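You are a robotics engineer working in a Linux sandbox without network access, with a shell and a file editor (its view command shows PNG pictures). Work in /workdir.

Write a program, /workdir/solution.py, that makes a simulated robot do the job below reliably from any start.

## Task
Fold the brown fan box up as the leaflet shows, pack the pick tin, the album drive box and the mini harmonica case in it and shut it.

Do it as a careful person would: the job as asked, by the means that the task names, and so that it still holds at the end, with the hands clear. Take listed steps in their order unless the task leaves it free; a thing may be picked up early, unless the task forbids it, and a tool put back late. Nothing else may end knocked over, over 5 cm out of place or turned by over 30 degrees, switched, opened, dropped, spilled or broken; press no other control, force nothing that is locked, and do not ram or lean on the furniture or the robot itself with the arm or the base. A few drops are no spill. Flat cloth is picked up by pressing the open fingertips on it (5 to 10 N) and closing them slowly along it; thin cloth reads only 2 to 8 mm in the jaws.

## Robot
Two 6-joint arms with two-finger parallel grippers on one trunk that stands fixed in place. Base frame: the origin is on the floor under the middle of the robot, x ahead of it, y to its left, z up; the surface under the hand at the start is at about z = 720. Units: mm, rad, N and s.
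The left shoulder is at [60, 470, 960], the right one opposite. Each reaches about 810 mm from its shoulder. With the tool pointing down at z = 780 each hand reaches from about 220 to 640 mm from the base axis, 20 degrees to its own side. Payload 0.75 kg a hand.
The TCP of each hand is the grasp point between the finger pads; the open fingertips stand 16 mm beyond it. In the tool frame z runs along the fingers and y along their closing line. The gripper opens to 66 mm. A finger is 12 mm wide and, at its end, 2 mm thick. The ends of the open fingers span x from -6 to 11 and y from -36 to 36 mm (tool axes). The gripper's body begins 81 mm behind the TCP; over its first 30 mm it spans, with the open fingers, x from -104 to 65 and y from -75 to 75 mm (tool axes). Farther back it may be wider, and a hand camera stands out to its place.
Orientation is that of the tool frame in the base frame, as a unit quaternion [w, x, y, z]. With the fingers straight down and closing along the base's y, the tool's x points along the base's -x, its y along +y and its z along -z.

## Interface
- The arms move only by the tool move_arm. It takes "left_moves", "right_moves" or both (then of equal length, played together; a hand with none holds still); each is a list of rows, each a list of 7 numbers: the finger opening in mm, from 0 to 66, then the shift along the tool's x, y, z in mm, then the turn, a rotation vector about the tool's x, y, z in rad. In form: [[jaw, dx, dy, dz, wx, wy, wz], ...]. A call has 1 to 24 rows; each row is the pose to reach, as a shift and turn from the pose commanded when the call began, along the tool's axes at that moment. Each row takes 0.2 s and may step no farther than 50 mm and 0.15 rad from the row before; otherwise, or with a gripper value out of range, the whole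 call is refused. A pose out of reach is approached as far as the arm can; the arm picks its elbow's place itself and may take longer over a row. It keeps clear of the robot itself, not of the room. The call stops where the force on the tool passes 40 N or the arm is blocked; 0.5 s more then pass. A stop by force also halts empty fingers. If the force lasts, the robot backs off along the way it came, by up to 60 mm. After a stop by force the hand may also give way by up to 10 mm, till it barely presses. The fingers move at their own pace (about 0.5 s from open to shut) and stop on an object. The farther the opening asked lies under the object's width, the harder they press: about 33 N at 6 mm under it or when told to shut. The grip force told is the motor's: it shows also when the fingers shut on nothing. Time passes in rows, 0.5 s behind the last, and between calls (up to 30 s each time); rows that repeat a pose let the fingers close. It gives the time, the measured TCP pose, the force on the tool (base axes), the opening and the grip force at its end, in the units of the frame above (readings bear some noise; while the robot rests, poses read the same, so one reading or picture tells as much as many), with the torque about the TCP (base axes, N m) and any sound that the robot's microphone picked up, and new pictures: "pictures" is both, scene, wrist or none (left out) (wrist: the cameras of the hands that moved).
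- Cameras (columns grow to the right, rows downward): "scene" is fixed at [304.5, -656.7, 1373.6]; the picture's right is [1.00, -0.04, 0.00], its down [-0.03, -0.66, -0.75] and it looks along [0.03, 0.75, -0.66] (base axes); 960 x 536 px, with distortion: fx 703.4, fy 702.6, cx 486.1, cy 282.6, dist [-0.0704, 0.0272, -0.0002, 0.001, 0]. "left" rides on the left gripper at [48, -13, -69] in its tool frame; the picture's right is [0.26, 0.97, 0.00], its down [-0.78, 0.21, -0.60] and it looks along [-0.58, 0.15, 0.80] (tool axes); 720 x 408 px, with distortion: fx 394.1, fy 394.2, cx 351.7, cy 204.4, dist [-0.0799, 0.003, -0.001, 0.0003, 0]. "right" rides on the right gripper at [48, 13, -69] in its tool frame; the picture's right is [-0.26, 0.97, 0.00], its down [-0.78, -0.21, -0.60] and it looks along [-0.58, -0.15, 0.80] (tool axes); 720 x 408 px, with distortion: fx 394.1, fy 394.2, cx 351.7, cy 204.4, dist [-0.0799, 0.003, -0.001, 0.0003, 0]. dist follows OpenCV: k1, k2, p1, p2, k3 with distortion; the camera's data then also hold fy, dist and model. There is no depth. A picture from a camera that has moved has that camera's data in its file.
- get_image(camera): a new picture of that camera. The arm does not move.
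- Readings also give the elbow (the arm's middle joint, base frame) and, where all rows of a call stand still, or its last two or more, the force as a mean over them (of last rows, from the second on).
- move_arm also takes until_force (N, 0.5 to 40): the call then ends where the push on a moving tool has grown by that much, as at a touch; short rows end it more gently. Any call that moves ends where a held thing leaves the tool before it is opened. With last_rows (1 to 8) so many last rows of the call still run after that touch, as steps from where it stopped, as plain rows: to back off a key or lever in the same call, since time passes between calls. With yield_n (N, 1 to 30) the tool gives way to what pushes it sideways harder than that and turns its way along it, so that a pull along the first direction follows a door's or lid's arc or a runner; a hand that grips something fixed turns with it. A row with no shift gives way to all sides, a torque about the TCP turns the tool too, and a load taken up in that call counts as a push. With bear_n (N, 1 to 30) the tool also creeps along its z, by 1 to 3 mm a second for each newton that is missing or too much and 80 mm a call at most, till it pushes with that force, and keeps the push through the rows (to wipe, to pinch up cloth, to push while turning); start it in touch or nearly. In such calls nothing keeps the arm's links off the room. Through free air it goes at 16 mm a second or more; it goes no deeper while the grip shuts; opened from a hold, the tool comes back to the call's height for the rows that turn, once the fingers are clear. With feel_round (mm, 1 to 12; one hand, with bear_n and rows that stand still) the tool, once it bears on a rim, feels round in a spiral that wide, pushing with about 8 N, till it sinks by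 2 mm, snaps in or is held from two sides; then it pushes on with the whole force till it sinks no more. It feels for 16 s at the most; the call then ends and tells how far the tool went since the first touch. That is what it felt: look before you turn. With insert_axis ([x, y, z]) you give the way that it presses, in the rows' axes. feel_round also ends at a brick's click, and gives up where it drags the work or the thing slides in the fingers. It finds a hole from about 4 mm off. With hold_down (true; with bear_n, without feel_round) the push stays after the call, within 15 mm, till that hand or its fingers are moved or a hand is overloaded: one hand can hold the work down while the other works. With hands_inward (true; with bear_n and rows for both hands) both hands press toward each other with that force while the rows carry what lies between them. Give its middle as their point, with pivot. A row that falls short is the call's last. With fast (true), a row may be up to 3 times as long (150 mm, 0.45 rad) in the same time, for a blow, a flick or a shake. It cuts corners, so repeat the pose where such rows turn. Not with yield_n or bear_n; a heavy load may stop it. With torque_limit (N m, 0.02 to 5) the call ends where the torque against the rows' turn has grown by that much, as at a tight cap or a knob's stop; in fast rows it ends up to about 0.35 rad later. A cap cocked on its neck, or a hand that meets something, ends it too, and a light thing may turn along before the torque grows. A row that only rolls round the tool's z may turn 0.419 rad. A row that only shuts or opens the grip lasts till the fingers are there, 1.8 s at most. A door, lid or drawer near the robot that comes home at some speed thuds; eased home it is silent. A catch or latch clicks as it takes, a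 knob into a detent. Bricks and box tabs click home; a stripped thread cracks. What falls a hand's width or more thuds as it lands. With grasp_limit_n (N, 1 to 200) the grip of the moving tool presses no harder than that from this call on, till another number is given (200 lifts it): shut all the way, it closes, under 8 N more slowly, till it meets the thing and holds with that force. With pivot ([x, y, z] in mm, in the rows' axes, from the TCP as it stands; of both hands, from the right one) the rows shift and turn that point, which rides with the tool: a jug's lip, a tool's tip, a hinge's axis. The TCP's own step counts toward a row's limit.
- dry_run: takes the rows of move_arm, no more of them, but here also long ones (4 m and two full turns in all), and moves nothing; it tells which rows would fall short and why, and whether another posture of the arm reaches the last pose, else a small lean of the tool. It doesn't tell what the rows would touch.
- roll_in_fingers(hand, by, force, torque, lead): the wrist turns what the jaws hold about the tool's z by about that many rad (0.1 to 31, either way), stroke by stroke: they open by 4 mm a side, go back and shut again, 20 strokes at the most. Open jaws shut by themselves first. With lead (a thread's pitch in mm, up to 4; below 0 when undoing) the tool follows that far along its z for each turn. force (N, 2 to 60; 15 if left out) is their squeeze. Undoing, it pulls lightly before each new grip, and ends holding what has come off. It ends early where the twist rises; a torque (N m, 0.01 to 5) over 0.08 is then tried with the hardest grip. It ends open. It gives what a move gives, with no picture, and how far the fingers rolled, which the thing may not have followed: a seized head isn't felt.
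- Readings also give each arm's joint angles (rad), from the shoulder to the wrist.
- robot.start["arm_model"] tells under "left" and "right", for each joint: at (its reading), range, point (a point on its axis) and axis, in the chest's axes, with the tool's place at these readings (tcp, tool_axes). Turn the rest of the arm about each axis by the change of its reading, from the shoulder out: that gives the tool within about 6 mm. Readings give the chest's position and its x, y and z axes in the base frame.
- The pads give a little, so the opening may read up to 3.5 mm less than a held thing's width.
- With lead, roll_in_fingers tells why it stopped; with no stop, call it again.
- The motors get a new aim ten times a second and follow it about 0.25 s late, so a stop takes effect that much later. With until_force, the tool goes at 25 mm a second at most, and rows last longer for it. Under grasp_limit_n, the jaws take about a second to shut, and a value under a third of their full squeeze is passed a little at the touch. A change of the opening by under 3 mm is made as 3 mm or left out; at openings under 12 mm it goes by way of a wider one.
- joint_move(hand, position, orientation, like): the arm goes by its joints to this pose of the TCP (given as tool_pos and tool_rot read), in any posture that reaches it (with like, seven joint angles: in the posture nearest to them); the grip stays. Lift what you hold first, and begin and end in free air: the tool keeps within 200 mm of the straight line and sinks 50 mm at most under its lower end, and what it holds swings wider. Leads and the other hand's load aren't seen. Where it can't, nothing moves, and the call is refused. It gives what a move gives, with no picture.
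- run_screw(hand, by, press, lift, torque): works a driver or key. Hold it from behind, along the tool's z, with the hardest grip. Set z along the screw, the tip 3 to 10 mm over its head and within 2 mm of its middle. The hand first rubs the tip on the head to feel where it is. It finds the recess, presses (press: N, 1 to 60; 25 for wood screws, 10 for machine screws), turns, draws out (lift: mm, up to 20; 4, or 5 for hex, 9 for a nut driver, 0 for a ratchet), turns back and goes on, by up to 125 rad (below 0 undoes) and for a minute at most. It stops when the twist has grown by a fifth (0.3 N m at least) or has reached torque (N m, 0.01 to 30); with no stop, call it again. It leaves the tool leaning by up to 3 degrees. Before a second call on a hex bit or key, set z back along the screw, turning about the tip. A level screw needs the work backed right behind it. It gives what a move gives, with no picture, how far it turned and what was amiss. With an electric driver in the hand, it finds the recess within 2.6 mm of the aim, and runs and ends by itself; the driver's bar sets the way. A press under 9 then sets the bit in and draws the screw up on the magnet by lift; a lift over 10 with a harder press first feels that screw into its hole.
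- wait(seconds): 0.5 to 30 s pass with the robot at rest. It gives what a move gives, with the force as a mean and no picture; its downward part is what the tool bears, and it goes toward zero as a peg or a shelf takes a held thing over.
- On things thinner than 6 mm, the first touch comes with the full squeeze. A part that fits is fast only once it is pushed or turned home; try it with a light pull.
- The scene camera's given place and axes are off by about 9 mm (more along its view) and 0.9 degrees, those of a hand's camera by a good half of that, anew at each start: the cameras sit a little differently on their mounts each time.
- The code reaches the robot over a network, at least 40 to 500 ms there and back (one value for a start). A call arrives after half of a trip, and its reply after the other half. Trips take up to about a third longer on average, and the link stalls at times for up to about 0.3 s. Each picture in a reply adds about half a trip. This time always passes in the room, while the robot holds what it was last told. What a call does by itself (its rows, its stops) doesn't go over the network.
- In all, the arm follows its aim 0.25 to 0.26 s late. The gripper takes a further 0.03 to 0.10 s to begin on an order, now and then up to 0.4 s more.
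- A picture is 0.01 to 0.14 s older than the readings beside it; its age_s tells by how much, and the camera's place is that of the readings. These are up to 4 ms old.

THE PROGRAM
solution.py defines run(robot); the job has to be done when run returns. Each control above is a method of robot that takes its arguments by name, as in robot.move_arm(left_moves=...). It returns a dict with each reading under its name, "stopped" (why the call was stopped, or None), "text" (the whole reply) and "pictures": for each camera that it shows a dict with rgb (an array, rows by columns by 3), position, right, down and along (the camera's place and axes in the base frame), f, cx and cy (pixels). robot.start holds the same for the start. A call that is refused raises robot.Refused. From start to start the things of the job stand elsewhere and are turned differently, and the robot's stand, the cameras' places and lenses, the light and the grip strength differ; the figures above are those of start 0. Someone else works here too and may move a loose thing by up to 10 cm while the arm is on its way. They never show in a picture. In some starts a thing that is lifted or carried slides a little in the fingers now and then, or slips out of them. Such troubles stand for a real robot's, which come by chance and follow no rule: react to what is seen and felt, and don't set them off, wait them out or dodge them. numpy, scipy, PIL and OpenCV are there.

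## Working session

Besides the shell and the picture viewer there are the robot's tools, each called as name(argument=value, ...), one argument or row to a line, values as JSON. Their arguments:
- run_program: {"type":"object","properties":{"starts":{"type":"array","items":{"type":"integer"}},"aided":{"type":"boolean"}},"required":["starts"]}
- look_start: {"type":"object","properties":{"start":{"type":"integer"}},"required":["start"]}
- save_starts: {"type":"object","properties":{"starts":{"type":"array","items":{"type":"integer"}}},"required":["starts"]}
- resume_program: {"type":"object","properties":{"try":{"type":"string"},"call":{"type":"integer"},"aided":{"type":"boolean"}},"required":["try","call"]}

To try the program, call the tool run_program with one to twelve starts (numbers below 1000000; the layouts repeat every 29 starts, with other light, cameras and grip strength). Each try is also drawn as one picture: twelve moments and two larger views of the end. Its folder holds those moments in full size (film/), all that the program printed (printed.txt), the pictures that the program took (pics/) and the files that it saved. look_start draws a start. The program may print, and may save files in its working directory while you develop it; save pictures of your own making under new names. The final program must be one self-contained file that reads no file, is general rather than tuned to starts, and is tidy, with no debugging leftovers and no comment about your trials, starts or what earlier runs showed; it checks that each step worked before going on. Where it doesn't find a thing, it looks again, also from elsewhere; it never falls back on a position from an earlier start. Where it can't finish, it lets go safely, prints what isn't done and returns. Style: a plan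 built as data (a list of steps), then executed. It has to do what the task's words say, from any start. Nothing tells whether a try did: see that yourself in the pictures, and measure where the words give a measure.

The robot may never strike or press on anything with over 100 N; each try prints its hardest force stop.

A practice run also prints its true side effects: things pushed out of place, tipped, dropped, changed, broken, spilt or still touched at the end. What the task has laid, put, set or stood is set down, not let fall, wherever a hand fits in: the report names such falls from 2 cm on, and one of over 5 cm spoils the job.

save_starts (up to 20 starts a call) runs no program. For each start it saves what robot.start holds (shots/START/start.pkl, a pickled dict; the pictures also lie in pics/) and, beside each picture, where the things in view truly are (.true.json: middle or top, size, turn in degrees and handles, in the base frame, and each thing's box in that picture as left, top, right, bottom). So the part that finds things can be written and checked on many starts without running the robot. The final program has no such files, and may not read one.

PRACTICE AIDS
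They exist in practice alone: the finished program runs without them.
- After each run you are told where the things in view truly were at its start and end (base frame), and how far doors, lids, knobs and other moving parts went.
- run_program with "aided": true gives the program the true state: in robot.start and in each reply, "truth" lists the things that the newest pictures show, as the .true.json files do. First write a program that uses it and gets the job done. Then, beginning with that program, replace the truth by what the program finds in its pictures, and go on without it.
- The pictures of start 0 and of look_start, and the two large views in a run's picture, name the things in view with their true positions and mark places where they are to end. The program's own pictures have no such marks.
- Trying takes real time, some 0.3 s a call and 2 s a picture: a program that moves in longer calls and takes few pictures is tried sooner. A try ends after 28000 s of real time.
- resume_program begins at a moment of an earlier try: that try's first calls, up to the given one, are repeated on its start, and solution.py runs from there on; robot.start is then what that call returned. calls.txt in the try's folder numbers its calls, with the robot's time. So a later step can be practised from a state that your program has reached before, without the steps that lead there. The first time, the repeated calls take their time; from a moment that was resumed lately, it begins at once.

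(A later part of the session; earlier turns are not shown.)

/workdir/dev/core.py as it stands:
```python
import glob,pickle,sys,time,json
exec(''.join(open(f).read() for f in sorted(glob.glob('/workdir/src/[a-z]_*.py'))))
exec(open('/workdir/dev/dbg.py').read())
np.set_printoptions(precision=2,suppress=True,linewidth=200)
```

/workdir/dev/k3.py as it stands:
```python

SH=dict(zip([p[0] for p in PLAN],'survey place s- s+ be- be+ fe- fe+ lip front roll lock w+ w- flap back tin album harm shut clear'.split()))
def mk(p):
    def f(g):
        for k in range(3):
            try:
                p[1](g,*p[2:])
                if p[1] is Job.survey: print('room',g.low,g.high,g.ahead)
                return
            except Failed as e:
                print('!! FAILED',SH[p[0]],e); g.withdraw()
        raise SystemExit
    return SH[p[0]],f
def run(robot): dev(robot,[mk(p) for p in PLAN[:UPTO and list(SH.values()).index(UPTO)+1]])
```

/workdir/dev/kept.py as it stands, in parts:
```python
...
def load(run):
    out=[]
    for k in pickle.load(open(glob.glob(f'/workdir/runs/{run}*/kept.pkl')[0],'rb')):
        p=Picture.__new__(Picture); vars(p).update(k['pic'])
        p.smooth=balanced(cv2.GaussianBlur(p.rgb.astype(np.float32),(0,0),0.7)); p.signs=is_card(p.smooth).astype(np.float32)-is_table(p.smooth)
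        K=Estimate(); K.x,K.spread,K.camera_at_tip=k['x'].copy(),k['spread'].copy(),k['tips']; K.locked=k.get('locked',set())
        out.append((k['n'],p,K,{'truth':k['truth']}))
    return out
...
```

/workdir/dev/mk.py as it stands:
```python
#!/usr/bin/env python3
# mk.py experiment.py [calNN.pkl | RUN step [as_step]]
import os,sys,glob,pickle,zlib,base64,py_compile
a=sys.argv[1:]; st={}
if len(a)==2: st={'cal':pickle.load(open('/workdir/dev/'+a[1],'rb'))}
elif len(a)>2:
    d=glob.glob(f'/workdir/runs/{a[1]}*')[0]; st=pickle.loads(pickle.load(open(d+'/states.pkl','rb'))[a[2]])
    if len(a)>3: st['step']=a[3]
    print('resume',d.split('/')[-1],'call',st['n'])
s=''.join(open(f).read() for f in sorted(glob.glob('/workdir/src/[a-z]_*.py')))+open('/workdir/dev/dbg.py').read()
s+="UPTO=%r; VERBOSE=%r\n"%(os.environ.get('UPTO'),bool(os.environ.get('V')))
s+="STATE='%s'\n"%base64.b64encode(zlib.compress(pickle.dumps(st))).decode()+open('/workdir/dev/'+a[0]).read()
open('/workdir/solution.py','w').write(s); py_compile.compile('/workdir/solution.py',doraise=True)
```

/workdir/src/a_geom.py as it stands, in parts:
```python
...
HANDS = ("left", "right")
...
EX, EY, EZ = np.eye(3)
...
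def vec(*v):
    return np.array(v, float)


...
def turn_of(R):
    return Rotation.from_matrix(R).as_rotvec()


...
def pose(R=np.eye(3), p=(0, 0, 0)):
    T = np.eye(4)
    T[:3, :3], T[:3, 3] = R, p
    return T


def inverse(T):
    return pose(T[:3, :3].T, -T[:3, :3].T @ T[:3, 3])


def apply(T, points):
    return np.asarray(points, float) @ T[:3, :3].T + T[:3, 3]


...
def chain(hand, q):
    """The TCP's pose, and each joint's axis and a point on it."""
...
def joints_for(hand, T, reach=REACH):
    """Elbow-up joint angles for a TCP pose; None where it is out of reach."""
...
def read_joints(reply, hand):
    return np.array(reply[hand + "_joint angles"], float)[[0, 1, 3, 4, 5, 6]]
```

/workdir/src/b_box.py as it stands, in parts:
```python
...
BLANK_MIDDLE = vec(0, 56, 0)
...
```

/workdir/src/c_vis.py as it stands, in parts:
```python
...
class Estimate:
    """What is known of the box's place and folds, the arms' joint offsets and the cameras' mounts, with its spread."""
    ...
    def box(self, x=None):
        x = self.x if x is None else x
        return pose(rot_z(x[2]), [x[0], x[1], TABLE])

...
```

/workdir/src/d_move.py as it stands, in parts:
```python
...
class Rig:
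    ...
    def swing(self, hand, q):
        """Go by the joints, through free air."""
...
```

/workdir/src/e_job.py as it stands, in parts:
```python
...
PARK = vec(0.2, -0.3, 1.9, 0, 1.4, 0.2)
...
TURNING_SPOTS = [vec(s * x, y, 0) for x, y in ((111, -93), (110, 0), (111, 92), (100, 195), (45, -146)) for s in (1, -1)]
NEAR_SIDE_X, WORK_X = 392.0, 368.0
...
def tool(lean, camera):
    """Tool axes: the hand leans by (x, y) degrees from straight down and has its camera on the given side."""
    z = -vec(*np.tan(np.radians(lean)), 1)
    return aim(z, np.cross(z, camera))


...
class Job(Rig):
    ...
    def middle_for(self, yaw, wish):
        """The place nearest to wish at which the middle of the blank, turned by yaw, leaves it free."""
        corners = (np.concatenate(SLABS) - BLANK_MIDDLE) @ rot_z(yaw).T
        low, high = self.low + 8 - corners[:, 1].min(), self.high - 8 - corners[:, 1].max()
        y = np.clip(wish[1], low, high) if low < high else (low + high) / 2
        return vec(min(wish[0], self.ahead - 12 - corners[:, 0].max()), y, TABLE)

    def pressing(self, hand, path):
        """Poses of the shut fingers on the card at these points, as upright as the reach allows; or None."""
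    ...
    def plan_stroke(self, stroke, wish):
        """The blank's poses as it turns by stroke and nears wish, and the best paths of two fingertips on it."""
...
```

resume_program(
  try="062_start1",
  call=201,
  aided=true,
)

```text
start 1: the program ran to its end; ended at 455 s after 19 calls; force stops 0; side effects: fan box is still touched; picture: runs/065_start1/film.png
truly, at the start (base frame, mm): brown fan box middle [326.0, 45.0, 721.0], turned -152.0 degrees; pick tin middle [307.0, -354.0, 732.0], turned -93.0 degrees; brown fan box inside top [327.0, 44.0, 723.0], turned -152.0 degrees; album drive box middle [381.0, -351.0, 733.0], turned -88.0 degrees; mini harmonica case middle [451.0, -349.0, 734.0], turned -84.0 degrees; brown fan box right side middle [228.0, -7.0, 721.0], turned to 0.0 degrees (shut 90.0, open 0.0); brown fan box back wall middle [370.0, -37.0, 721.0], turned to -0.0 degrees (shut 90.0, open 0.0); brown fan box right back ear middle [272.0, -89.0, 721.0], turned to 0.0 degrees (shut 90.0, open 0.0); brown fan box front wall middle [282.0, 127.0, 721.0], turned to -0.0 degrees (shut 90.0, open 0.0); brown fan box right front ear middle [183.0, 76.0, 721.0], turned to -0.0 degrees (shut 90.0, open 0.0); merchandise tray middle [379.0, -352.0, 725.0], turned -88.0 degrees; brown fan box wall top middle [269.0, 151.0, 721.0], turned to -0.0 degrees (shut 90.0, open 0.0); brown fan box left side middle [423.0, 97.0, 721.0], turned to 0.0 degrees (shut 90.0, open 0.0); brown fan box inner wall middle [256.0, 175.0, 721.0], turned to 0.0 degrees (shut 90.0, open 0.0); brown fan box lid middle [412.0, -115.0, 721.0], turned to -0.0 degrees (shut 90.0, open 0.0); brown fan box right lid wing middle [325.0, -165.0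, 721.0], turned to 0.0 degrees (shut 90.0, open 0.0)
truly, at the end (base frame, mm): brown fan box middle [376.0, -90.0, 721.0], turned -1.0 degrees; pick tin middle [307.0, -354.0, 732.0], turned -93.0 degrees; brown fan box inside top [376.0, -89.0, 723.0], turned -1.0 degrees; album drive box middle [381.0, -351.0, 733.0], turned -88.0 degrees; mini harmonica case middle [451.0, -349.0, 734.0], turned -84.0 degrees; brown fan box back wall middle [378.0, 3.0, 722.0], turned to 0.4 degrees (shut 90.0, open 0.0); brown fan box left back ear middle [319.0, -25.0, 745.0], turned to 94.2 degrees (shut 90.0, open 0.0); brown fan box right back ear middle [437.0, -24.0, 745.0], turned to 85.0 degrees (shut 90.0, open 0.0); brown fan box left side middle [290.0, -88.0, 746.0], turned to 91.4 degrees (shut 90.0, open 0.0); brown fan box right side middle [462.0, -92.0, 746.0], turned to 90.0 degrees (shut 90.0, open 0.0); brown fan box inner wall middle [375.0, -152.0, 746.0], turned to 92.1 degrees (shut 90.0, open 0.0); brown fan box front wall middle [374.0, -160.0, 746.0], turned to 89.4 degrees (shut 90.0, open 0.0); brown fan box wall top middle [374.0, -156.0, 770.0], turned to 87.1 degrees (shut 90.0, open 0.0); brown fan box lid middle [380.0, 91.0, 722.0], turned to -0.5 degrees (shut 90.0, open 0.0); brown fan box left lid wing middle [281.0, 96.0, 722.0], turned to 0.1 degrees (shut 90.0, open 0.0); brown fan box right lid wing middle [480.0, 91.0, 722.0], turned to 0.3 degrees (shut 90.0, open 0.0)
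truly, parts that move: brown fan box right side turns from 90 (shut) to 0 (open) degrees: 0 at the start, 0 to 90 on the way, 90 at the end; brown fan box back wall turns from 90 (shut) to 0 (open) degrees: -0 at the start, -0 to 0.4 on the way, 0.4 at the end; brown fan box right back ear turns from 90 (shut) to 0 (open) degrees: 0 at the start, 0 to 85.1 on the way, 85 at the end; brown fan box front wall turns from 90 (shut) to 0 (open) degrees: -0 at the start, -0 to 90.4 on the way, 89.4 at the end; brown fan box right front ear turns from 90 (shut) to 0 (open) degrees: -0 at the start, -0 to 89.9 on the way, 89.6 at the end; brown fan box wall top turns from 90 (shut) to 0 (open) degrees: -0 at the start, -0 to 97.5 on the way, 87.1 at the end; brown fan box left side turns from 90 (shut) to 0 (open) degrees: 0 at the start, 0 to 91.4 on the way, 91.4 at the end; brown fan box inner wall turns from 90 (shut) to 0 (open) degrees: 0 at the start, 0 to 109.4 on the way, 92.1 at the end
== roll @ 201
203 r [ -5 -91  55] e[-5  4  0] F[-5 -5  2] w45 | inner=20 front=83 fe+=89 
204 r [ -4 -75  36] e[-4 -2 -3] F[-9 -2 10] w46 | top=89 front=86 inner=37 
205 r [ -4 -51  17] e[-4  1 -5] F[-2 -4  5] w37 | inner=41 front=90 top=97 fe-=90 
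206 r [ -1 -58   1] e[-1 -4 -2] F[-1 -8 28] w34 | inner=60 
207 r [ -1 -59   4] e[-1 -4 -3] F[ -3  -8 -11] w36 | front=89 
208 r [  0 -59   4] e[ 0  3 -3] F[ 7  6 -5] w22 | inner=79 top=85 
209 r [ -1 -65   4] e[-1  0 -3] F[ 7  9 -5] w8 | front=90 inner=109 top=71 
211 r [ -4 -74   2] e[-4 -3 -3] F[ 6 16 -7] w22 | inner=103 top=77 
212 r [  0 -65  65] e[ 0  0 -1] F[ 6  6 -4] w30 | inner=101 
   see r46/0/2   off[-0.3 -1.6] -0.2 top=82±3(78)
== lock @ 215
217 r [  0 -62  51] e[0 2 1] F[ 1  0 -6] w0 | top=87 inner=92 heard: click, click 
   see r160/0/5   off[ 0.2 -1. ] -0.4
== end @ 220
s-=92 be-=94 fe-=90 s+=90 be+=85 fe+=89 inner=92 top=87 front=90
```

```bash
cd /workdir && python dev/mk.py k3.py
```

```text
(no output)
```

run_program(
  starts=[2,7,13,10],
  aided=true,
)

```text
start 2: the program ran to its end; ended at 633 s after 332 calls; force stops 0; side effects: none; picture: runs/066_start2/film.png
truly, at the start (base frame, mm): brown fan box middle [401.0, 246.0, 721.0], turned 165.0 degrees; pick tin middle [342.0, -114.0, 732.0], turned -105.0 degrees; brown fan box inside top [400.0, 244.0, 723.0], turned 165.0 degrees; album drive box middle [415.0, -127.0, 733.0], turned -100.0 degrees; mini harmonica case middle [484.0, -140.0, 734.0], turned -96.0 degrees; brown fan box back wall middle [377.0, 155.0, 721.0], turned to -0.0 degrees (shut 90.0, open 0.0); brown fan box right side middle [294.0, 274.0, 721.0], turned to 0.0 degrees (shut 90.0, open 0.0); merchandise tray middle [413.0, -127.0, 725.0], turned -100.0 degrees; brown fan box lid flap middle [332.0, -10.0, 721.0], turned to 0.0 degrees (shut 90.0, open 0.0); brown fan box lid middle [354.0, 70.0, 721.0], turned to -0.0 degrees (shut 90.0, open 0.0); brown fan box front wall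 middle [425.0, 336.0, 721.0], turned to -0.0 degrees (shut 90.0, open 0.0); brown fan box left back ear middle [483.0, 128.0, 721.0], turned to 0.0 degrees (shut 90.0, open 0.0); brown fan box left side middle [508.0, 217.0, 721.0], turned to 0.0 degrees (shut 90.0, open 0.0); brown fan box right lid wing middle [257.0, 93.0, 721.0], turned to 0.0 degrees (shut 90.0, open 0.0); brown fan box right front ear middle [318.0, 366.0, 721.0], turned to -0.0 degrees (shut 90.0, open 0.0); brown fan box wall top middle [432.0, 362.0, 721.0], turned to -0.0 degrees (shut 90.0, open 0.0)
truly, at the end (base frame, mm): brown fan box middle [363.0, 8.0, 722.0], turned -1.0 degrees; pick tin middle [340.0, -130.0, 732.0], turned -100.0 degrees; brown fan box inside top [363.0, 10.0, 723.0], turned -1.0 degrees; album drive box middle [414.0, -138.0, 733.0], turned -95.0 degrees; mini harmonica case middle [483.0, -145.0, 734.0], turned -91.0 degrees; folded tour t-shirt middle [431.0, -341.0, 772.0], turned -90.0 degrees; folded tour t-shirt middle [427.0, -339.0, 751.0], turned -89.0 degrees; tour t-shirt middle [370.0, 563.0, 757.0], its own corners (two of the hem, then the upper outer ends) [[360.0, 478.0, 722.0], [343.0, 570.0, 722.0], [471.0, 579.0, 721.0], [295.0, 505.0, 721.0]], the middle of its top edge [439.0, 650.0, 727.0], 17% lying open; folded tour t-shirt middle [427.0, -345.0, 730.0], turned -91.0 degrees; brown fan box lid flap middle [366.0, 273.0, 722.0], turned to 0.7 degrees (shut 90.0, open 0.0); brown fan box right lid wing middle [443.0, 191.0, 739.0], turned to 102.4 degrees (shut 90.0, open 0.0); brown fan box lid middle [365.0, 189.0, 722.0], turned to -0.0 degrees (shut 90.0, open 0.0); brown fan box left lid wing middle [265.0, 193.0, 722.0], turned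 to 0.3 degrees (shut 90.0, open 0.0); merchandise tray middle [412.0, -138.0, 725.0], turned -95.0 degrees
truly, parts that move: brown fan box back wall turns from 90 (shut) to 0 (open) degrees: -0 at the start, -0.6 to 0.2 on the way, -0 at the end; brown fan box right side turns from 90 (shut) to 0 (open) degrees: 0 at the start, -0.1 to 160.7 on the way, 90.1 at the end; brown fan box lid flap turns from 90 (shut) to 0 (open) degrees: 0 at the start, 0 to 0.7 on the way, 0.7 at the end; brown fan box lid turns from 90 (shut) to 0 (open) degrees: -0 at the start, -0.1 to 0.2 on the way, -0 at the end; brown fan box front wall turns from 90 (shut) to 0 (open) degrees: -0 at the start, -0.2 to 90.7 on the way, 89.4 at the end; brown fan box left back ear turns from 90 (shut) to 0 (open) degrees: 0 at the start, -77.6 to 155.2 on the way, 86 at the end; brown fan box left side turns from 90 (shut) to 0 (open) degrees: 0 at the start, 0 to 160.6 on the way, 91.4 at the end; brown fan box right lid wing turns from 90 (shut) to 0 (open) degrees: 0 at the start, 0 to 172 on the way, 102.4 at the end
room -60.0 462.0 570.0
!! FAILED lip the inner stands at 6 degrees
!! FAILED w- the arm was stopped: out of reach
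!! FAILED w- the arm was stopped: out of reach
!! FAILED w- the arm was stopped: out of reach
!! gave up
s-=92 fe-=90 be-=86 s+=90 be+=86 fe+=90 inner=85 top=94 front=89 w+=103

start 7: the program ran to its end; ended at 666 s after 348 calls; force stops 0; side effects: none; picture: runs/066_start7/film.png
truly, at the start (base frame, mm): brown fan box middle [327.0, 97.0, 721.0], turned 156.0 degrees; pick tin middle [242.0, -301.0, 732.0], turned -96.0 degrees; brown fan box inside top [326.0, 96.0, 723.0], turned 156.0 degrees; album drive box middle [316.0, -304.0, 733.0], turned -92.0 degrees; mini harmonica case middle [385.0, -306.0, 734.0], turned -88.0 degrees; folded tour t-shirt middle [381.0, -491.0, 772.0], turned -90.0 degrees; folded tour t-shirt middle [377.0, -489.0, 751.0], turned -89.0 degrees; folded tour t-shirt middle [377.0, -495.0, 730.0], turned -91.0 degrees; brown fan box back wall middle [288.0, 12.0, 721.0], turned to -0.0 degrees (shut 90.0, open 0.0); brown fan box left back ear middle [389.0, -33.0, 721.0], turned to 0.0 degrees (shut 90.0, open 0.0); merchandise tray middle [314.0, -303.0, 725.0], turned -92.0 degrees; brown fan box left side middle [428.0, 52.0, 721.0], turned to 0.0 degrees (shut 90.0, open 0.0); brown fan box left lid wing middle [342.0, -112.0, 721.0], turned to 0.0 degrees (shut 90.0, open 0.0); brown fan box lid middle [252.0, -68.0, 721.0], turned to 0.0 degrees (shut 90.0, open 0.0); brown fan box front wall middle [365.0, 182.0, 721.0], turned to -0.0 degrees (shut 90.0, open 0.0); brown fan box left front ear middle [467.0, 138.0, 721.0], turned to -0.0 degrees (shut 90.0, open 0.0)
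truly, at the end (base frame, mm): brown fan box middle [374.0, -60.0, 721.0], turned 0.0 degrees; brown fan box inside top [374.0, -58.0, 723.0], turned 0.0 degrees; album drive box middle [312.0, -303.0, 733.0], turned -92.0 degrees; mini harmonica case middle [382.0, -305.0, 734.0], turned -88.0 degrees; folded tour t-shirt middle [381.0, -491.0, 772.0], turned -90.0 degrees; tour t-shirt middle [320.0, 412.0, 757.0], its own corners (two of the hem, then the upper outer ends) [[310.0, 328.0, 722.0], [293.0, 420.0, 722.0], [421.0, 429.0, 721.0], [245.0, 355.0, 721.0]], the middle of its top edge [389.0, 500.0, 727.0], 17% lying open; folded tour t-shirt middle [377.0, -489.0, 751.0], turned -89.0 degrees; folded tour t-shirt middle [377.0, -495.0, 730.0], turned -91.0 degrees; brown fan box lid flap middle [373.0, 129.0, 867.0], turned to 49.3 degrees (shut 90.0, open 0.0); merchandise tray middle [310.0, -302.0, 725.0], turned -92.0 degrees; brown fan box wall top middle [375.0, -126.0, 770.0], turned to 82.3 degrees (shut 90.0, open 0.0); brown fan box lid middle [374.0, 89.0, 800.0], turned to 7.8 degrees (shut 90.0, open 0.0); brown fan box left lid wing middle [295.0, 77.0, 814.0], turned to 102.4 degrees (shut 90.0, open 0.0); brown fan box front wall middle [375.0, -129.0, 746.0], turned to 89.5 degrees (shut 90.0, open 0.0); brown fan box right lid wing middle [452.0, 78.0, 814.0], turned to 102.7 degrees (shut 90.0, open 0.0)
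truly, parts that move: brown fan box back wall turns from 90 (shut) to 0 (open) degrees: -0 at the start, -1.4 to 90.6 on the way, 40.3 at the end; brown fan box left back ear turns from 90 (shut) to 0 (open) degrees: 0 at the start, -78.9 to 163.9 on the way, 91.2 at the end; brown fan box left side turns from 90 (shut) to 0 (open) degrees: 0 at the start, -0.1 to 161.1 on the way, 90 at the end; brown fan box left lid wing turns from 90 (shut) to 0 (open) degrees: 0 at the start, 0 to 172 on the way, 102.4 at the end; brown fan box lid turns from 90 (shut) to 0 (open) degrees: 0 at the start, -0.6 to 22.5 on the way, 7.8 at the end; brown fan box front wall turns from 90 (shut) to 0 (open) degrees: -0 at the start, -0.1 to 90.5 on the way, 89.5 at the end; brown fan box left front ear turns from 90 (shut) to 0 (open) degrees: -0 at the start, -78.9 to 156.8 on the way, 89.6 at the end; brown fan box inner wall turns from 90 (shut) to 0 (open) degrees: 0 at the start, 0 to 109.5 on the way, 96.8 at the end
room -252.0 315.0 618.0
212 r [ -3 -53  16] e[-3 -1 -6] F[-3 -3  1] w35 | inner=42 front=90 top=98 fe+=90 stopped in row 8 (right hand): the held thing left the tool; the commanded pose is now t
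!! FAILED tin the fingers missed the item
!! FAILED tin the fingers missed the item
!! FAILED tin the item lies out of reach
!! gave up
s-=90 be-=92 fe-=89 s+=91 be+=87 fe+=90 inner=97 top=82 front=90 back=41 w+=103 w-=102 flap=50 lid=8

start 13: the program ran to its end; ended at 100 s after 56 calls; force stops 0; side effects: none; picture: runs/066_start13/film.png
truly, at the start (base frame, mm): brown fan box middle [396.0, 299.0, 722.0], turned 179.0 degrees; pick tin middle [416.0, -125.0, 732.0], turned -74.0 degrees; brown fan box inside top [396.0, 297.0, 723.0], turned 179.0 degrees; album drive box middle [486.0, -99.0, 733.0], turned -69.0 degrees; mini harmonica case middle [551.0, -75.0, 734.0], turned -65.0 degrees; brown fan box back wall middle [395.0, 205.0, 722.0], turned to 0.2 degrees (shut 90.0, open 0.0); brown fan box right back ear middle [285.0, 208.0, 722.0], turned to 0.2 degrees (shut 90.0, open 0.0); brown fan box lid middle [394.0, 117.0, 721.0], turned to 0.0 degrees (shut 90.0, open 0.0); brown fan box right side middle [286.0, 300.0, 722.0], turned to -0.0 degrees (shut 90.0, open 0.0); brown fan box right lid wing middle [294.0, 116.0, 722.0], turned to 0.0 degrees (shut 90.0, open 0.0); brown fan box left back ear middle [505.0, 204.0, 722.0], turned to 0.2 degrees (shut 90.0, open 0.0); brown fan box left lid wing middle [494.0, 113.0, 721.0], turned to 0.0 degrees (shut 90.0, open 0.0); brown fan box left side middle [507.0, 297.0, 722.0], turned to -0.0 degrees (shut 90.0, open 0.0); brown fan box front wall middle [398.0, 392.0, 722.0], turned to 0.3 degrees (shut 90.0, open 0.0); brown fan box lid flap middle [392.0, 34.0, 721.0], turned to 0.0 degrees (shut 90.0, open 0.0); brown fan box right front ear middle [287.0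, 395.0, 722.0], turned to -0.0 degrees (shut 90.0, open 0.0)
truly, at the end (base frame, mm): brown fan box middle [396.0, 299.0, 722.0], turned 179.0 degrees; pick tin middle [416.0, -125.0, 732.0], turned -74.0 degrees; brown fan box inside top [396.0, 297.0, 723.0], turned 179.0 degrees; album drive box middle [486.0, -99.0, 733.0], turned -69.0 degrees; mini harmonica case middle [551.0, -75.0, 734.0], turned -65.0 degrees; folded tour t-shirt middle [431.0, -341.0, 772.0], turned -90.0 degrees; folded tour t-shirt middle [427.0, -339.0, 751.0], turned -89.0 degrees; tour t-shirt middle [370.0, 562.0, 757.0], its own corners (two of the hem, then the upper outer ends) [[360.0, 478.0, 722.0], [343.0, 570.0, 722.0], [471.0, 579.0, 721.0], [295.0, 505.0, 721.0]], the middle of its top edge [439.0, 650.0, 727.0], 17% lying open; brown fan box wall top middle [398.0, 419.0, 723.0], turned to -0.0 degrees (shut 90.0, open 0.0); brown fan box front wall middle [398.0, 392.0, 722.0], turned to 0.3 degrees (shut 90.0, open 0.0); brown fan box inner wall middle [399.0, 446.0, 723.0], turned to -0.0 degrees (shut 90.0, open 0.0); folded tour t-shirt middle [427.0, -345.0, 730.0], turned -91.0 degrees; brown fan box right front ear middle [287.0, 395.0, 722.0], turned to -0.0 degrees (shut 90.0, open 0.0); brown fan box right side middle [286.0, 300.0, 722.0], turned to -0.0 degrees (shut 90.0, open 0.0); brown fan box left front ear middle [508.0, 392.0, 722.0], turned to -0.0 degrees (shut 90.0, open 0.0); brown fan box left side middle [507.0, 297.0, 722.0], turned to -0.0 degrees (shut 90.0, open 0.0)
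truly, parts that move: brown fan box back wall turns from 90 (shut) to 0 (open) degrees: 0.2 at the start, 0.2 to 0.2 on the way, 0.2 at the end; brown fan box right back ear turns from 90 (shut) to 0 (open) degrees: 0.2 at the start, 0.2 to 0.2 on the way, 0.2 at the end; brown fan box lid turns from 90 (shut) to 0 (open) degrees: 0 at the start, 0 to 0 on the way, 0 at the end; brown fan box right side turns from 90 (shut) to 0 (open) degrees: -0 at the start, -0 to -0 on the way, -0 at the end; brown fan box right lid wing turns from 90 (shut) to 0 (open) degrees: 0 at the start, 0 to 0 on the way, 0 at the end; brown fan box left back ear turns from 90 (shut) to 0 (open) degrees: 0.2 at the start, 0.2 to 0.2 on the way, 0.2 at the end; brown fan box left lid wing turns from 90 (shut) to 0 (open) degrees: 0 at the start, 0 to 0 on the way, 0 at the end; brown fan box left side turns from 90 (shut) to 0 (open) degrees: -0 at the start, -0 to -0 on the way, -0 at the end
room -39.0 471.0 603.0
!! FAILED place the hands cannot turn the blank where it lies
!! FAILED place the hands cannot turn the blank where it lies
!! FAILED place the hands cannot turn the blank where it lies
!! gave up

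start 10: the program ran to its end; ended at 749 s after 356 calls; force stops 0; side effects: none; picture: runs/066_start10/film.png
truly, at the start (base frame, mm): brown fan box middle [469.0, 55.0, 721.0], turned -17.0 degrees; pick tin middle [328.0, -306.0, 732.0], turned -91.0 degrees; brown fan box inside top [469.0, 57.0, 723.0], turned -17.0 degrees; album drive box middle [402.0, -302.0, 733.0], turned -87.0 degrees; mini harmonica case middle [472.0, -299.0, 734.0], turned -83.0 degrees; brown fan box left front ear middle [336.0, -4.0, 721.0], turned to -0.0 degrees (shut 90.0, open 0.0); brown fan box left side middle [363.0, 87.0, 721.0], turned to 0.0 degrees (shut 90.0, open 0.0); brown fan box front wall middle [442.0, -34.0, 721.0], turned to -0.0 degrees (shut 90.0, open 0.0); brown fan box wall top middle [434.0, -60.0, 721.0], turned to -0.0 degrees (shut 90.0, open 0.0); brown fan box left back ear middle [389.0, 176.0, 721.0], turned to 0.0 degrees (shut 90.0, open 0.0); brown fan box inner wall middle [427.0, -86.0, 721.0], turned to 0.0 degrees (shut 90.0, open 0.0); folded tour t-shirt middle [431.0, -491.0, 772.0], turned -90.0 degrees; brown fan box back wall middle [495.0, 145.0, 721.0], turned to -0.0 degrees (shut 90.0, open 0.0); folded tour t-shirt middle [427.0, -489.0, 751.0], turned -89.0 degrees; merchandise tray middle [400.0, -303.0, 725.0], turned -87.0 degrees; brown fan box right front ear middle [548.0, -67.0, 721.0], turned to -0.0 degrees (shut 90.0, open 0.0)
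truly, at the end (base frame, mm): brown fan box middle [385.0, -74.0, 721.0], turned 0.0 degrees; tour t-shirt middle [370.0, 412.0, 757.0], its own corners (two of the hem, then the upper outer ends) [[360.0, 328.0, 722.0], [343.0, 420.0, 722.0], [471.0, 429.0, 721.0], [295.0, 355.0, 721.0]], the middle of its top edge [439.0, 500.0, 727.0], 17% lying open; folded tour t-shirt middle [431.0, -491.0, 772.0], turned -90.0 degrees; folded tour t-shirt middle [427.0, -489.0, 751.0], turned -89.0 degrees; folded tour t-shirt middle [427.0, -495.0, 730.0], turned -91.0 degrees; merchandise tray middle [400.0, -302.0, 725.0], turned -87.0 degrees; brown fan box wall top middle [385.0, -140.0, 770.0], turned to 84.7 degrees (shut 90.0, open 0.0); brown fan box front wall middle [385.0, -144.0, 746.0], turned to 89.4 degrees (shut 90.0, open 0.0); brown fan box lid flap middle [385.0, -132.0, 751.0], turned to 87.1 degrees (shut 90.0, open 0.0)
truly, parts that move: brown fan box left front ear turns from 90 (shut) to 0 (open) degrees: -0 at the start, -78.9 to 160.1 on the way, 89.6 at the end; brown fan box left side turns from 90 (shut) to 0 (open) degrees: 0 at the start, 0 to 161.2 on the way, 90.6 at the end; brown fan box front wall turns from 90 (shut) to 0 (open) degrees: -0 at the start, -0.1 to 90.5 on the way, 89.4 at the end; brown fan box wall top turns from 90 (shut) to 0 (open) degrees: -0 at the start, -0 to 98 on the way, 84.7 at the end; brown fan box left back ear turns from 90 (shut) to 0 (open) degrees: 0 at the start, -78.9 to 164.3 on the way, 89.4 at the end; brown fan box inner wall turns from 90 (shut) to 0 (open) degrees: 0 at the start, 0 to 109 on the way, 94.8 at the end; brown fan box back wall turns from 90 (shut) to 0 (open) degrees: -0 at the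 start, -0.9 to 90.6 on the way, 87.4 at the end; brown fan box right front ear turns from 90 (shut) to 0 (open) degrees: -0 at the start, -78.9 to 157.9 on the way, 89.6 at the end
room -240.0 318.0 642.0
== end @ 356
s-=91 fe-=90 be-=89 s+=92 be+=89 fe+=90 inner=96 top=84 front=90 w+=103 w-=103 flap=87 lid=92 back=88
```

```bash
cd /workdir && sed -n '/== lip/,$p' runs/066_start2/full.txt | cut -c1-175 | head -90; grep -n "w-\|out of reach" runs/066_start2/calls.txt | head -5
```

```text
== lip @ 187
191 r [   0 -119   36] e[ 0 -2 -6] F[ -6 -24  11] w66 | inner=30 top=13 
192 r [   2 -142   75] e[2 0 0] F[ 2  3 -4] w66 | inner=10 top=1 
   see r83/0/3   off[-9.6 -3.5] -0.4 s+=96±1(92) inner=6±5(10)
!! FAILED lip the inner stands at 6 degrees
   see r126/1/4   off[-6.8 -2.1] -0.3 fe-=96±3(92) inner=6±3(10)
206 r [-16 -99  40] e[-16  18  -1] F[ -5 -13   2] w66 | inner=27 top=14 front=22 
207 r [   0 -141   75] e[0 1 0] F[ 1  3 -4] w66 | inner=12 top=2 front=7 
   see r69/1/3   off[-11.9  -3.6] 1.1 s+=95±1(91) fe-=96±3(92) front=0±0(7) inner=32±7(12)
== front @ 210
212 r [   4 -113   48] e[ 4 -2  2] F[-4 -7 -1] w66 | inner=20 top=8 front=16 box[12  3] -1 
213 r [-19 -64  54] e[-19  13  -2] F[-5 -8  1] w66 | inner=12 top=3 front=58 s+=90 box[12  3] -1 
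214 r [  1 -42  59] e[1 2 3] F[ -6 -11   2] w66 | front=86 fe+=89 box[12  2] -2 
215 r [  -1 -122  112] e[-1 -1 -3] F[ 7  8 -3] w66 | fe+=87 front=43 box[12  2] -2 
   see r40/0/1   off[-9.8 -1.7] 0.4 s+=94±2(90) fe-=96±3(92) inner=22±5(12)
== roll @ 217
222 l [ -7 -83   4] e[1 0 1] F[ 0  0 -4] w0 | front=38 box[  4 -94] -1 
   see l266/0/3   off[-7.8 -1.2] -0.3 inner=22±5(12) fe-=96±3(92)
   see r77/0/5   off[-8.9 -3.7] -0.0 fe-=96±3(92)
232 r [ -2 -92  57] e[-2  3  1] F[-4 -7  3] w44 | inner=13 front=84 fe+=89 
233 r [ -4 -75  37] e[-4 -1 -1] F[-7 -4 11] w46 | top=90 inner=25 
234 r [ -4 -51  16] e[-4  1 -6] F[-4 -7  6] w34 | inner=41 front=90 top=99 
235 r [ -6 -55   0] e[-6  0 -3] F[ -7 -12  23] w33 | inner=56 
236 r [ -6 -55   2] e[-6  0 -5] F[ -6 -12  -7] w34 | front=89 top=97 fe-=90 
237 r [ -6 -57   2] e[-6  5 -5] F[ 8 14 -3] w22 | inner=78 top=86 box[10  4] 0 
238 r [ -6 -63   4] e[-6  2 -3] F[ 4  8 -4] w8 | inner=109 top=72 box[10  4] 0 
240 r [ -5 -73   1] e[-5 -3 -4] F[ 7 21 -5] w23 | inner=100 top=81 heard: click, click 
241 r [  0 -65  66] e[0 0 0] F[ 7  8 -3] w28 | inner=98 
   see r55/1/0   off[-8.8 -3. ] -0.3 fe-=96±3(90)
== lock @ 244
== w+ @ 244
   see l123/0/2   off[-10.2  -2.2] -0.1
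254 l [ 73 201  38] e[-6  3  2] F[13  1  1] w66 | w+=55 box[11  3] 1 
255 l [ 99 198  19] e[0 0 0] F[-4  2  2] w66 | w+=24 box[11  3] 1 
257 l [ 45 197  36] e[-5 -1  0] F[10 -2 -5] w66 | w+=102 box[11  3] 1 
258 l [ 25 197  26] e[-5 -1  0] F[ 7 -1  0] w66 | w+=142 box[11  3] 1 
259 l [ 11 198  14] e[-15   0  -8] F[3 0 5] w66 | w+=171 box[11  3] 1 
267 l [ 74 199  57] e[0 1 0] F[-7  2  2] w66 | w+=103 box[12  3] 1 
   see l94/1/1   off[-8.8 -2. ] -0.3
   see l124/0/1   off[-9.3 -2.5] -0.3
== w- @ 272
285 l [-107  199   27] e[ 2  1 10] F[1 0 2] w66 |  left hand out of reach, approached as far as the arm can: row 5 (row 5: the arm would meet the robot's body; short by 5.0 mm
!! FAILED w- the arm was stopped: out of reach
286 r [-53  38  90] e[ -1 -10 -30] F[ 3  7 -4] w0 |  pic->[ -20 -131   12] y-104 alb->[  53 -143   13] y-99 box[ -9 -21] -0 
289 l [-32 370 320] e[0 0 2] F[ 1 -1 -3] w66 |  mer->[ 413 -130  725] y-99 
   see l107/0/43   off[-7.5  0.5] 0.2
297 r [ -3 142   1] e[-3 -3 -3] F[ 0  1 16] w0 |  pic->[ -19 -130   12] y-103 
   see l115/0/1   off[-8.1 -1. ] 0.1
301 l [-96 198  47] e[-2  0 43] F[1 0 2] w66 |  left hand out of reach, approached as far as the arm can: row 4 (row 4: the arm would meet the robot's body; short by 17.0 mm a
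!! FAILED w- the arm was stopped: out of reach
302 r [-20  66  95] e[ -4  -8 -25] F[ 5  9 -4] w0 |  pic->[ -14 -128   12] y-100 alb->[  60 -135   13] y-95 min->[ 129 -142   14] y-91 box[  2 -11] -0 
305 l [-14 395 320] e[0 0 2] F[ 1 -1 -4] w66 |  mer->[ 412 -138  725] y-95 
307 r [ -1 -59  49] e[-1  6 22] F[-10 -13  31] w33 | front=91 fe+=91 
308 r [  5 -58  47] e[ 5  7 20] F[-5 -9 26] w0 | top=92 inner=87 box[9 6] -0 
309 r [  1 -56  47] e[ 1  9 20] F[-10 -11  21] w0 | top=94 inner=85 
310 r [  2 -52  49] e[ 2 13 22] F[-4 -4 19] w30 | front=89 fe+=90 box[6 6] 0 tilt 10 
   see l291/0/7   off[-7.5 -4. ] -0.1 top=84±1(94) inner=95±1(85)
   see l117/0/1   off[-8.5 -1.9] 0.1 inner=95±1(85) top=84±1(94)
328 l [-106  200   21] e[-1  2  4] F[0 0 3] w66 |  box[0 1] -2 left hand out of reach, approached as far as the arm can: row 6 (row 6: the arm would meet the robot's body; sho
!! FAILED w- the arm was stopped: out of reach
!! gave up
s-=92 fe-=90 be-=86 s+=90 be+=86 fe+=90 inner=85 top=94 front=89 w+=103
```

```bash
cd /workdir && sed -n '/== back/,$p' runs/066_start7/full.txt | cut -c1-175 | head -60; python - <<'E'
import pickle,sys
sys.path.insert(0,'dev')
from core import *
L=pickle.load(open('runs/066_start2/log.pkl','rb'))
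for e in L:
    if e['n'] in(285,301,328):
        r=e['r']; print(r['text'][:420].replace('\n',' | '))
        T=chain('left',read_joints(r,'left'))[0]; print(T[:3], apply(T,[(x,y,-81) for x in(-104,65) for y in(-75,75)]))
E
```

```text
== back @ 289
294 r [ -1 -67  12] e[-1 -2 -2] F[0 0 3] w8 | top=82 back=-1 box[-4 -2] -0 tilt 2 
298 l [ -1 208  64] e[-1  0 -2] F[-4  3  3] w0 r [  1 -66  14] e[ 1 -1  0] F[-5 -5  2] w8 | lid=12 box[-2  0] -1 tilt 6 
299 l [ -2  42 143] e[-2 -1 -1] F[-5  7  1] w0 | s+=91 box[-2 -1] -0 tilt 5 
300 l [ -1  25 135] e[-1  0 -2] F[-5  8  2] w0 | lid=22 back=91 box[-2 -1] -0 tilt 5 
302 l [  1 258 150] e[1 0 0] F[ 6 -3 -5] w0 | be+=87 lid=9 box[-4  0] 0 tilt 4 
303 r [  1 -65  12] e[ 1  0 -2] F[-1 -1  1] w30 | inner=97 lid=8 
305 l [-27 498 321] e[0 0 2] F[ 1  0 -5] w0 | back=41 
   see r167/0/1   off[ 0.1 -0.1] 0.1
== tin @ 307
   see r255/0/3   off[1.5 0.3] -0.1
   see r180/0/1   off[ 0.8 -0.5] 0.0
327 r [-129 -239   21] e[7 0 5] F[ 3 -3 21] w0 |  pic->[-147 -237   12] y-96 alb->[ -63 -243   13] y-92 
!! FAILED tin the fingers missed the item
328 r [-102 -220  122] e[1 0 2] F[ 0  0 -5] w0 |  mer->[ -65 -243    5] y-92 
   see r183/0/1   off[ 1.  -0.6] -0.0
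338 r [-142 -234   21] e[7 1 3] F[ 4 -1 19] w0 |  pic->[-160 -236   12] y-94 min->[   6 -245   14] y-88 
!! FAILED tin the fingers missed the item
   see r174/0/0   off[ 0.5 -0.3] -0.0
!! FAILED tin the item lies out of reach
!! gave up
s-=90 be-=92 fe-=89 s+=91 be+=87 fe+=90 inner=97 top=82 front=90 back=41 w+=103 w-=102 flap=50 lid=8
time: 540.4 | left_tool_pos: [263.8, 244.6, 759.7] | left_tool_rot: [-0.079, -0.661, 0.726, -0.172] | left_ft_force: [1.2, 0.0, 1.5] | left_moment: [-0.13, 0.08, -0.11] | left_width: 65.5 | left_gripper_force: 0.2 | left_joint angles: [0.707, 0.293, 0.0, 2.527, 1.613, 0.199, 0.602] | left_elbow: [169.1, 377.1, 1230.1] | left hand out of reach, approached as far as the arm can: row 5 (row 5: the arm would meet the robot's body; short b
[[ -0.12  -0.99   0.11 263.95]
 [ -0.93   0.07  -0.36 243.88]
 [  0.34  -0.15  -0.93 760.2 ]] [[340.77 364.58 810.52]
 [192.74 374.77 788.52]
 [321.29 207.11 868.69]
 [173.26 217.29 846.69]]
time: 571.1 | left_tool_pos: [258.4, 216.3, 781.7] | left_tool_rot: [-0.08, -0.661, 0.726, -0.174] | left_ft_force: [1.0, -0.1, 2.2] | left_moment: [-0.02, 0.18, -0.1] | left_width: 65.5 | left_gripper_force: 0.0 | left_joint angles: [0.803, 0.23, 0.0, 2.475, 1.105, 0.19, 1.211] | left_elbow: [148.0, 379.0, 1238.0] | left hand out of reach, approached as far as the arm can: row 4 (row 4: the arm would meet the robot's body; short by 1
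[[ -0.12  -0.99   0.11 258.57]
 [ -0.93   0.07  -0.36 215.79]
 [  0.35  -0.15  -0.93 781.79]] [[335.4  336.69 831.62]
 [187.38 346.81 809.51]
 [315.86 179.48 890.46]
 [167.85 189.6  868.36]]
time: 624.3 | left_tool_pos: [263.8, 242.1, 754.6] | left_tool_rot: [-0.08, -0.664, 0.724, -0.169] | left_ft_force: [0.0, -0.3, 2.9] | left_moment: [0.05, -0.05, -0.06] | left_width: 65.5 | left_gripper_force: 0.1 | left_joint angles: [0.714, 0.319, 0.0, 2.517, 1.655, 0.199, 0.572] | left_elbow: [174.2, 371.2, 1226.1] | left hand out of reach, approached as far as the arm can: row 6 (row 6: the arm would meet the robot's body; short b
[[ -0.11  -0.99   0.11 263.19]
 [ -0.93   0.06  -0.35 241.88]
 [  0.34  -0.14  -0.93 754.4 ]] [[339.9  362.77 804.43]
 [191.61 372.28 783.94]
 [321.8  204.98 862.17]
 [173.51 214.49 841.68]]
```

```bash
cd /workdir && python - <<'E'
import json,glob
for s in range(29):
    T={}
    for f in glob.glob(f'shots/{s}/**/*.true.json',recursive=True):
        d=json.load(open(f)); d=d if isinstance(d,list) else d.get('things',d)
        for x in d: T[x['name']]=x
    print(s,*[f"{n[:3]} {T[n]['centre'][0]:.0f},{T[n]['centre'][1]:.0f},{T[n]['yaw']:.0f}" for n in('pick tin','album drive box','mini harmonica case','brown fan box') if n in T],sep=' | ')
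E
cat > dev/r2.py <<'E'
def run(robot):
    g=Job(robot)
    def least(hand,y,z,R,jaw):
        T0=pose(R,(330,y,z+80)); g.swing(hand,joints_for(hand,T0,640)); C=g.arms[hand].command
        def ok(x):
            rows=[]
            for T in (pose(R,(x,y,z+80)),pose(R,(x,y,z))):
                d=inverse(C)@T@pose(p=(0,0,-16)); rows.append([jaw,*d[:3,3].tolist(),*turn_of(d[:3,:3]).tolist()])
            t=robot.dry_run(**{hand+'_moves':rows})['text']; return 'short' not in t,t
        a,b=190,300
        for _ in range(6):
            m=(a+b)/2
            if ok(m)[0]: b=m
            else: a=m
        return round(b)
    print(robot.dry_run(right_moves=[[66,0,0,1,0,0,0]])['text'])
    g.swing('left',PARK)
    for jaw in (66,50):
      for ly in (-12,0):
        print('right grasp jaw',jaw,'ly',ly,[least('right',-300,732,tool((lx,ly),EY),jaw) for lx in (-6,0,4,8,12,16)])
    print('right fold',[least('right',-40,722,tool((lx,-22),EY),66) for lx in (-6,-3,0,3)])
    g.swing('right',PARK)
    for y in (60,240): print('left fold',y,[least('left',y,722,tool((lx,22),-EY),66) for lx in (-6,-3,0,3)])
E
python dev/mk.py r2.py
```

```text
0 | pic 312,-200,-94 | alb 386,-200,-90 | min 456,-200,-86 | bro 345,195,152
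1 | pic 307,-354,-93 | alb 381,-351,-88 | min 451,-349,-84 | bro 326,45,-152
2 | pic 342,-114,-105 | alb 415,-127,-100 | min 484,-140,-96 | bro 401,246,165
3 | pic 326,-153,-94 | alb 400,-153,-90 | min 470,-153,-86 | bro 376,259,-165
4 | alb 400,-253,-90 | min 470,-253,-86 | bro 403,120,-162
5 | pic 433,-182,-90 | alb 506,-176,-85 | min 576,-170,-81 | bro 312,173,-149
6 | pic 326,-203,-94 | alb 400,-203,-90 | min 470,-203,-86 | bro 391,157,150
7 | pic 242,-301,-96 | alb 316,-304,-92 | min 385,-306,-88 | bro 327,97,156
8 | pic 289,-246,-95 | alb 363,-247,-90 | min 433,-247,-86 | bro 392,88,-150
9 | pic 371,-126,-98 | alb 445,-131,-94 | min 515,-136,-89 | bro 274,242,-141
10 | pic 328,-306,-91 | alb 402,-302,-87 | min 472,-299,-83 | bro 469,55,-17
11 | pic 276,-153,-94 | alb 350,-153,-90 | min 420,-153,-86 | bro 324,214,179
12 | pic 321,-351,-93 | alb 395,-350,-89 | min 465,-349,-85 | bro 422,25,-159
13 | pic 416,-125,-74 | alb 486,-99,-69 | min 551,-75,-65 | bro 396,299,179
14 | pic 326,-153,-94 | alb 400,-153,-90 | min 470,-153,-86 | bro 344,209,-178
15 | pic 294,-181,-101 | alb 368,-189,-96 | min 437,-197,-92 | bro 394,245,-38
16 | pic 320,-311,-91 | alb 394,-307,-87 | min 464,-304,-83 | bro 373,98,33
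17 | pic 438,-224,85 | alb 364,-223,89 | min 294,-222,94 | bro 441,89,8
18 | pic 324,-153,-93 | alb 398,-152,-89 | min 468,-150,-85 | bro 325,246,-171
19 | pic 326,-153,-94 | alb 400,-153,-90 | min 470,-153,-86 | bro 353,208,175
20 | pic 305,-157,-94 | alb 379,-156,-89 | min 449,-155,-85 | bro 317,244,-169
21 | pic 325,-300,-93 | alb 399,-299,-89 | min 469,-297,-85 | bro 442,77,-22
22 | pic 325,-160,-89 | alb 399,-153,-84 | min 468,-146,-80 | bro 386,259,-157
23 | pic 328,-153,-95 | alb 402,-154,-90 | min 472,-154,-86 | bro 447,211,173
24 | pic 276,-204,-94 | alb 350,-204,-90 | min 420,-203,-85 | bro 433,235,136
25 | pic 549,-166,113 | alb 483,-200,117 | min 421,-232,121 | bro 402,183,-167
26 | pic 517,-233,79 | alb 444,-225,84 | min 374,-217,88 | bro 368,176,-153
27 | pic 276,-145,-98 | alb 350,-150,-94 | min 420,-155,-89 | bro 392,176,19
28 | pic 518,-114,100 | alb 446,-133,105 | min 378,-150,109 | bro 463,245,-14
```

run_program(
  starts=[7],
  aided=true,
)

```text
start 7: the program ran to its end; ended at 68 s after 255 calls; force stops 0; side effects: none; picture: runs/067_start7/film.png
truly, at the start (base frame, mm): brown fan box middle [327.0, 97.0, 721.0], turned 156.0 degrees; pick tin middle [242.0, -301.0, 732.0], turned -96.0 degrees; brown fan box inside top [326.0, 96.0, 723.0], turned 156.0 degrees; album drive box middle [316.0, -304.0, 733.0], turned -92.0 degrees; mini harmonica case middle [385.0, -306.0, 734.0], turned -88.0 degrees; folded tour t-shirt middle [381.0, -491.0, 772.0], turned -90.0 degrees; folded tour t-shirt middle [377.0, -489.0, 751.0], turned -89.0 degrees; folded tour t-shirt middle [377.0, -495.0, 730.0], turned -91.0 degrees; brown fan box back wall middle [288.0, 12.0, 721.0], turned to -0.0 degrees (shut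 90.0, open 0.0); brown fan box left back ear middle [389.0, -33.0, 721.0], turned to 0.0 degrees (shut 90.0, open 0.0); merchandise tray middle [314.0, -303.0, 725.0], turned -92.0 degrees; brown fan box left side middle [428.0, 52.0, 721.0], turned to 0.0 degrees (shut 90.0, open 0.0); brown fan box left lid wing middle [342.0, -112.0, 721.0], turned to 0.0 degrees (shut 90.0, open 0.0); brown fan box lid middle [252.0, -68.0, 721.0], turned to 0.0 degrees (shut 90.0, open 0.0); brown fan box front wall middle [365.0, 182.0, 721.0], turned to -0.0 degrees (shut 90.0, open 0.0); brown fan box left front ear middle [467.0, 138.0, 721.0], turned to -0.0 degrees (shut 90.0, open 0.0)
truly, at the end (base frame, mm): brown fan box middle [327.0, 97.0, 721.0], turned 156.0 degrees; pick tin middle [242.0, -301.0, 732.0], turned -96.0 degrees; brown fan box inside top [326.0, 96.0, 723.0], turned 156.0 degrees; album drive box middle [316.0, -304.0, 733.0], turned -92.0 degrees; mini harmonica case middle [385.0, -306.0, 734.0], turned -88.0 degrees; brown fan box wall top middle [376.0, 207.0, 721.0], turned to -0.0 degrees (shut 90.0, open 0.0); brown fan box inner wall middle [388.0, 232.0, 721.0], turned to 0.0 degrees (shut 90.0, open 0.0); brown fan box right front ear middle [265.0, 229.0, 721.0], turned to -0.0 degrees (shut 90.0, open 0.0); brown fan box front wall middle [365.0, 182.0, 721.0], turned to -0.0 degrees (shut 90.0, open 0.0); brown fan box right side middle [226.0, 143.0, 721.0], turned to 0.0 degrees (shut 90.0, open 0.0); tour t-shirt middle [320.0, 412.0, 757.0], its own corners (two of the hem, then the upper outer ends) [[310.0, 328.0, 722.0], [293.0, 420.0, 722.0], [421.0, 429.0, 721.0], [245.0, 355.0, 721.0]], the middle of its top edge [389.0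, 500.0, 727.0], 17% lying open; brown fan box left front ear middle [467.0, 138.0, 721.0], turned to -0.0 degrees (shut 90.0, open 0.0); brown fan box left side middle [428.0, 52.0, 721.0], turned to 0.0 degrees (shut 90.0, open 0.0); brown fan box back wall middle [288.0, 12.0, 721.0], turned to -0.0 degrees (shut 90.0, open 0.0); brown fan box left back ear middle [389.0, -33.0, 721.0], turned to 0.0 degrees (shut 90.0, open 0.0); folded tour t-shirt middle [381.0, -491.0, 772.0], turned -90.0 degrees
truly, parts that move: brown fan box back wall turns from 90 (shut) to 0 (open) degrees: -0 at the start, -0 to -0 on the way, -0 at the end; brown fan box left back ear turns from 90 (shut) to 0 (open) degrees: 0 at the start, 0 to 0 on the way, 0 at the end; brown fan box left side turns from 90 (shut) to 0 (open) degrees: 0 at the start, 0 to 0 on the way, 0 at the end; brown fan box left lid wing turns from 90 (shut) to 0 (open) degrees: 0 at the start, 0 to 0 on the way, 0 at the end; brown fan box lid turns from 90 (shut) to 0 (open) degrees: 0 at the start, 0 to 0 on the way, 0 at the end; brown fan box front wall turns from 90 (shut) to 0 (open) degrees: -0 at the start, -0 to -0 on the way, -0 at the end; brown fan box left front ear turns from 90 (shut) to 0 (open) degrees: -0 at the start, -0 to -0 on the way, -0 at the end; brown fan box inner wall turns from 90 (shut) to 0 (open) degrees: 0 at the start, 0 to 0 on the way, 0 at the end
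every row is in reach
right grasp jaw 66 ly -12 [264, 254, 248, 242, 235, 230]
right grasp jaw 66 ly 0 [266, 254, 248, 242, 233, 221]
right grasp jaw 50 ly -12 [266, 254, 248, 242, 235, 230]
right grasp jaw 50 ly 0 [266, 254, 248, 242, 233, 221]
right fold [264, 259, 254, 250]
left fold 60 [264, 259, 254, 250]
left fold 240 [264, 259, 254, 250]
```

```bash
cd /workdir && cat dev/core.py; cat runs/066_start13/full.txt | cut -c1-150 | head -40; python - <<'E'
import pickle,sys
sys.path.insert(0,'dev')
from core import *
st=pickle.loads(pickle.load(open('runs/066_start13/states.pkl','rb'))['place'])
L=pickle.load(open('runs/066_start13/log.pkl','rb'))
g=Job.__new__(Job); g.known=Estimate(); g.known.__dict__.update(st['known']); g.__dict__.update(st['job'])
g.known.x,g.known.camera_at_tip=L[-1]['known']
print(g.known.x[:3],g.low,g.high,g.ahead,g.flat_y)
wish = vec(NEAR_SIDE_X, g.flat_y + BLANK_MIDDLE[1])
for st in (-70,-25,25,70):
    print(st,g.middle_for(g.known.x[2]+np.radians(st),wish), g.plan_stroke(np.radians(st),wish) is not None)
for h in HANDS:
    print(h,[(tuple(apply(g.known.box(),s)[:2].round()),g.pressing(h,[apply(g.known.box(),s)]) is not None) for s in TURNING_SPOTS])
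E
```

```text
import glob,pickle,sys,time,json
exec(''.join(open(f).read() for f in sorted(glob.glob('/workdir/src/[a-z]_*.py'))))
exec(open('/workdir/dev/dbg.py').read())
np.set_printoptions(precision=2,suppress=True,linewidth=200)
== survey @ 0
   see s353/12/2   off[10.   9.3] -0.7
   see r79/0/1   off[8.2 8.9] -0.6
   see r121/0/3   off[1.3 2.5] -0.0
   see l191/1/5   off[2.8 7.4] -0.1
   see l296/2/2   off[2.6 8. ] -0.0
   see l78/1/4   off[4.5 6.9] -0.1
   see l131/3/10   off[5.8 4.3] -0.1
   see l94/0/9   off[4.6 5.9] -0.0
   see l135/0/9   off[3.5 2.3] -0.1
   see l105/0/5   off[3.  2.3] -0.1
   see l67/0/1   off[2.9 2.2] -0.1
room -39.0 471.0 603.0
== place @ 27
   see r146/5/8   off[ 1.3 -0.7] 0.1
   see r158/2/4   off[ 1.1 -0.1] 0.1
!! FAILED place the hands cannot turn the blank where it lies
   see r139/5/2   off[1.2 0.2] 0.2
   see r151/1/1   off[1.1 0.1] 0.1
!! FAILED place the hands cannot turn the blank where it lies
   see r142/4/0   off[1.3 0.3] 0.2
   see r148/0/1   off[1.2 0.2] 0.1
!! FAILED place the hands cannot turn the blank where it lies
!! gave up

[395.07 298.53   3.13] -39.0 471.0 603.0 161.0
-70 [352.29 217.   720.  ] False
-25 [392. 217. 720.] False
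25 [392. 217. 720.] True
70 [353.54 217.   720.  ] True
left [((np.float64(286.0), np.float64(393.0)), True), ((np.float64(508.0), np.float64(390.0)), True), ((np.float64(285.0), np.float64(300.0)), True), ((np.float64(505.0), np.float64(297.0)), True), ((np.float64(283.0), np.float64(208.0)), True), ((np.float64(505.0), np.float64(205.0)), True), ((np.float64(292.0), np.float64(105.0)), True), ((np.float64(492.0), np.float64(102.0)), True), ((np.float64(352.0), np.float64(445.0)), True), ((np.float64(442.0), np.float64(444.0)), True)]
right [((np.float64(286.0), np.float64(393.0)), False), ((np.float64(508.0), np.float64(390.0)), False), ((np.float64(285.0), np.float64(300.0)), False), ((np.float64(505.0), np.float64(297.0)), False), ((np.float64(283.0), np.float64(208.0)), False), ((np.float64(505.0), np.float64(205.0)), False), ((np.float64(292.0), np.float64(105.0)), True), ((np.float64(492.0), np.float64(102.0)), False), ((np.float64(352.0), np.float64(445.0)), False), ((np.float64(442.0), np.float64(444.0)), False)]
```

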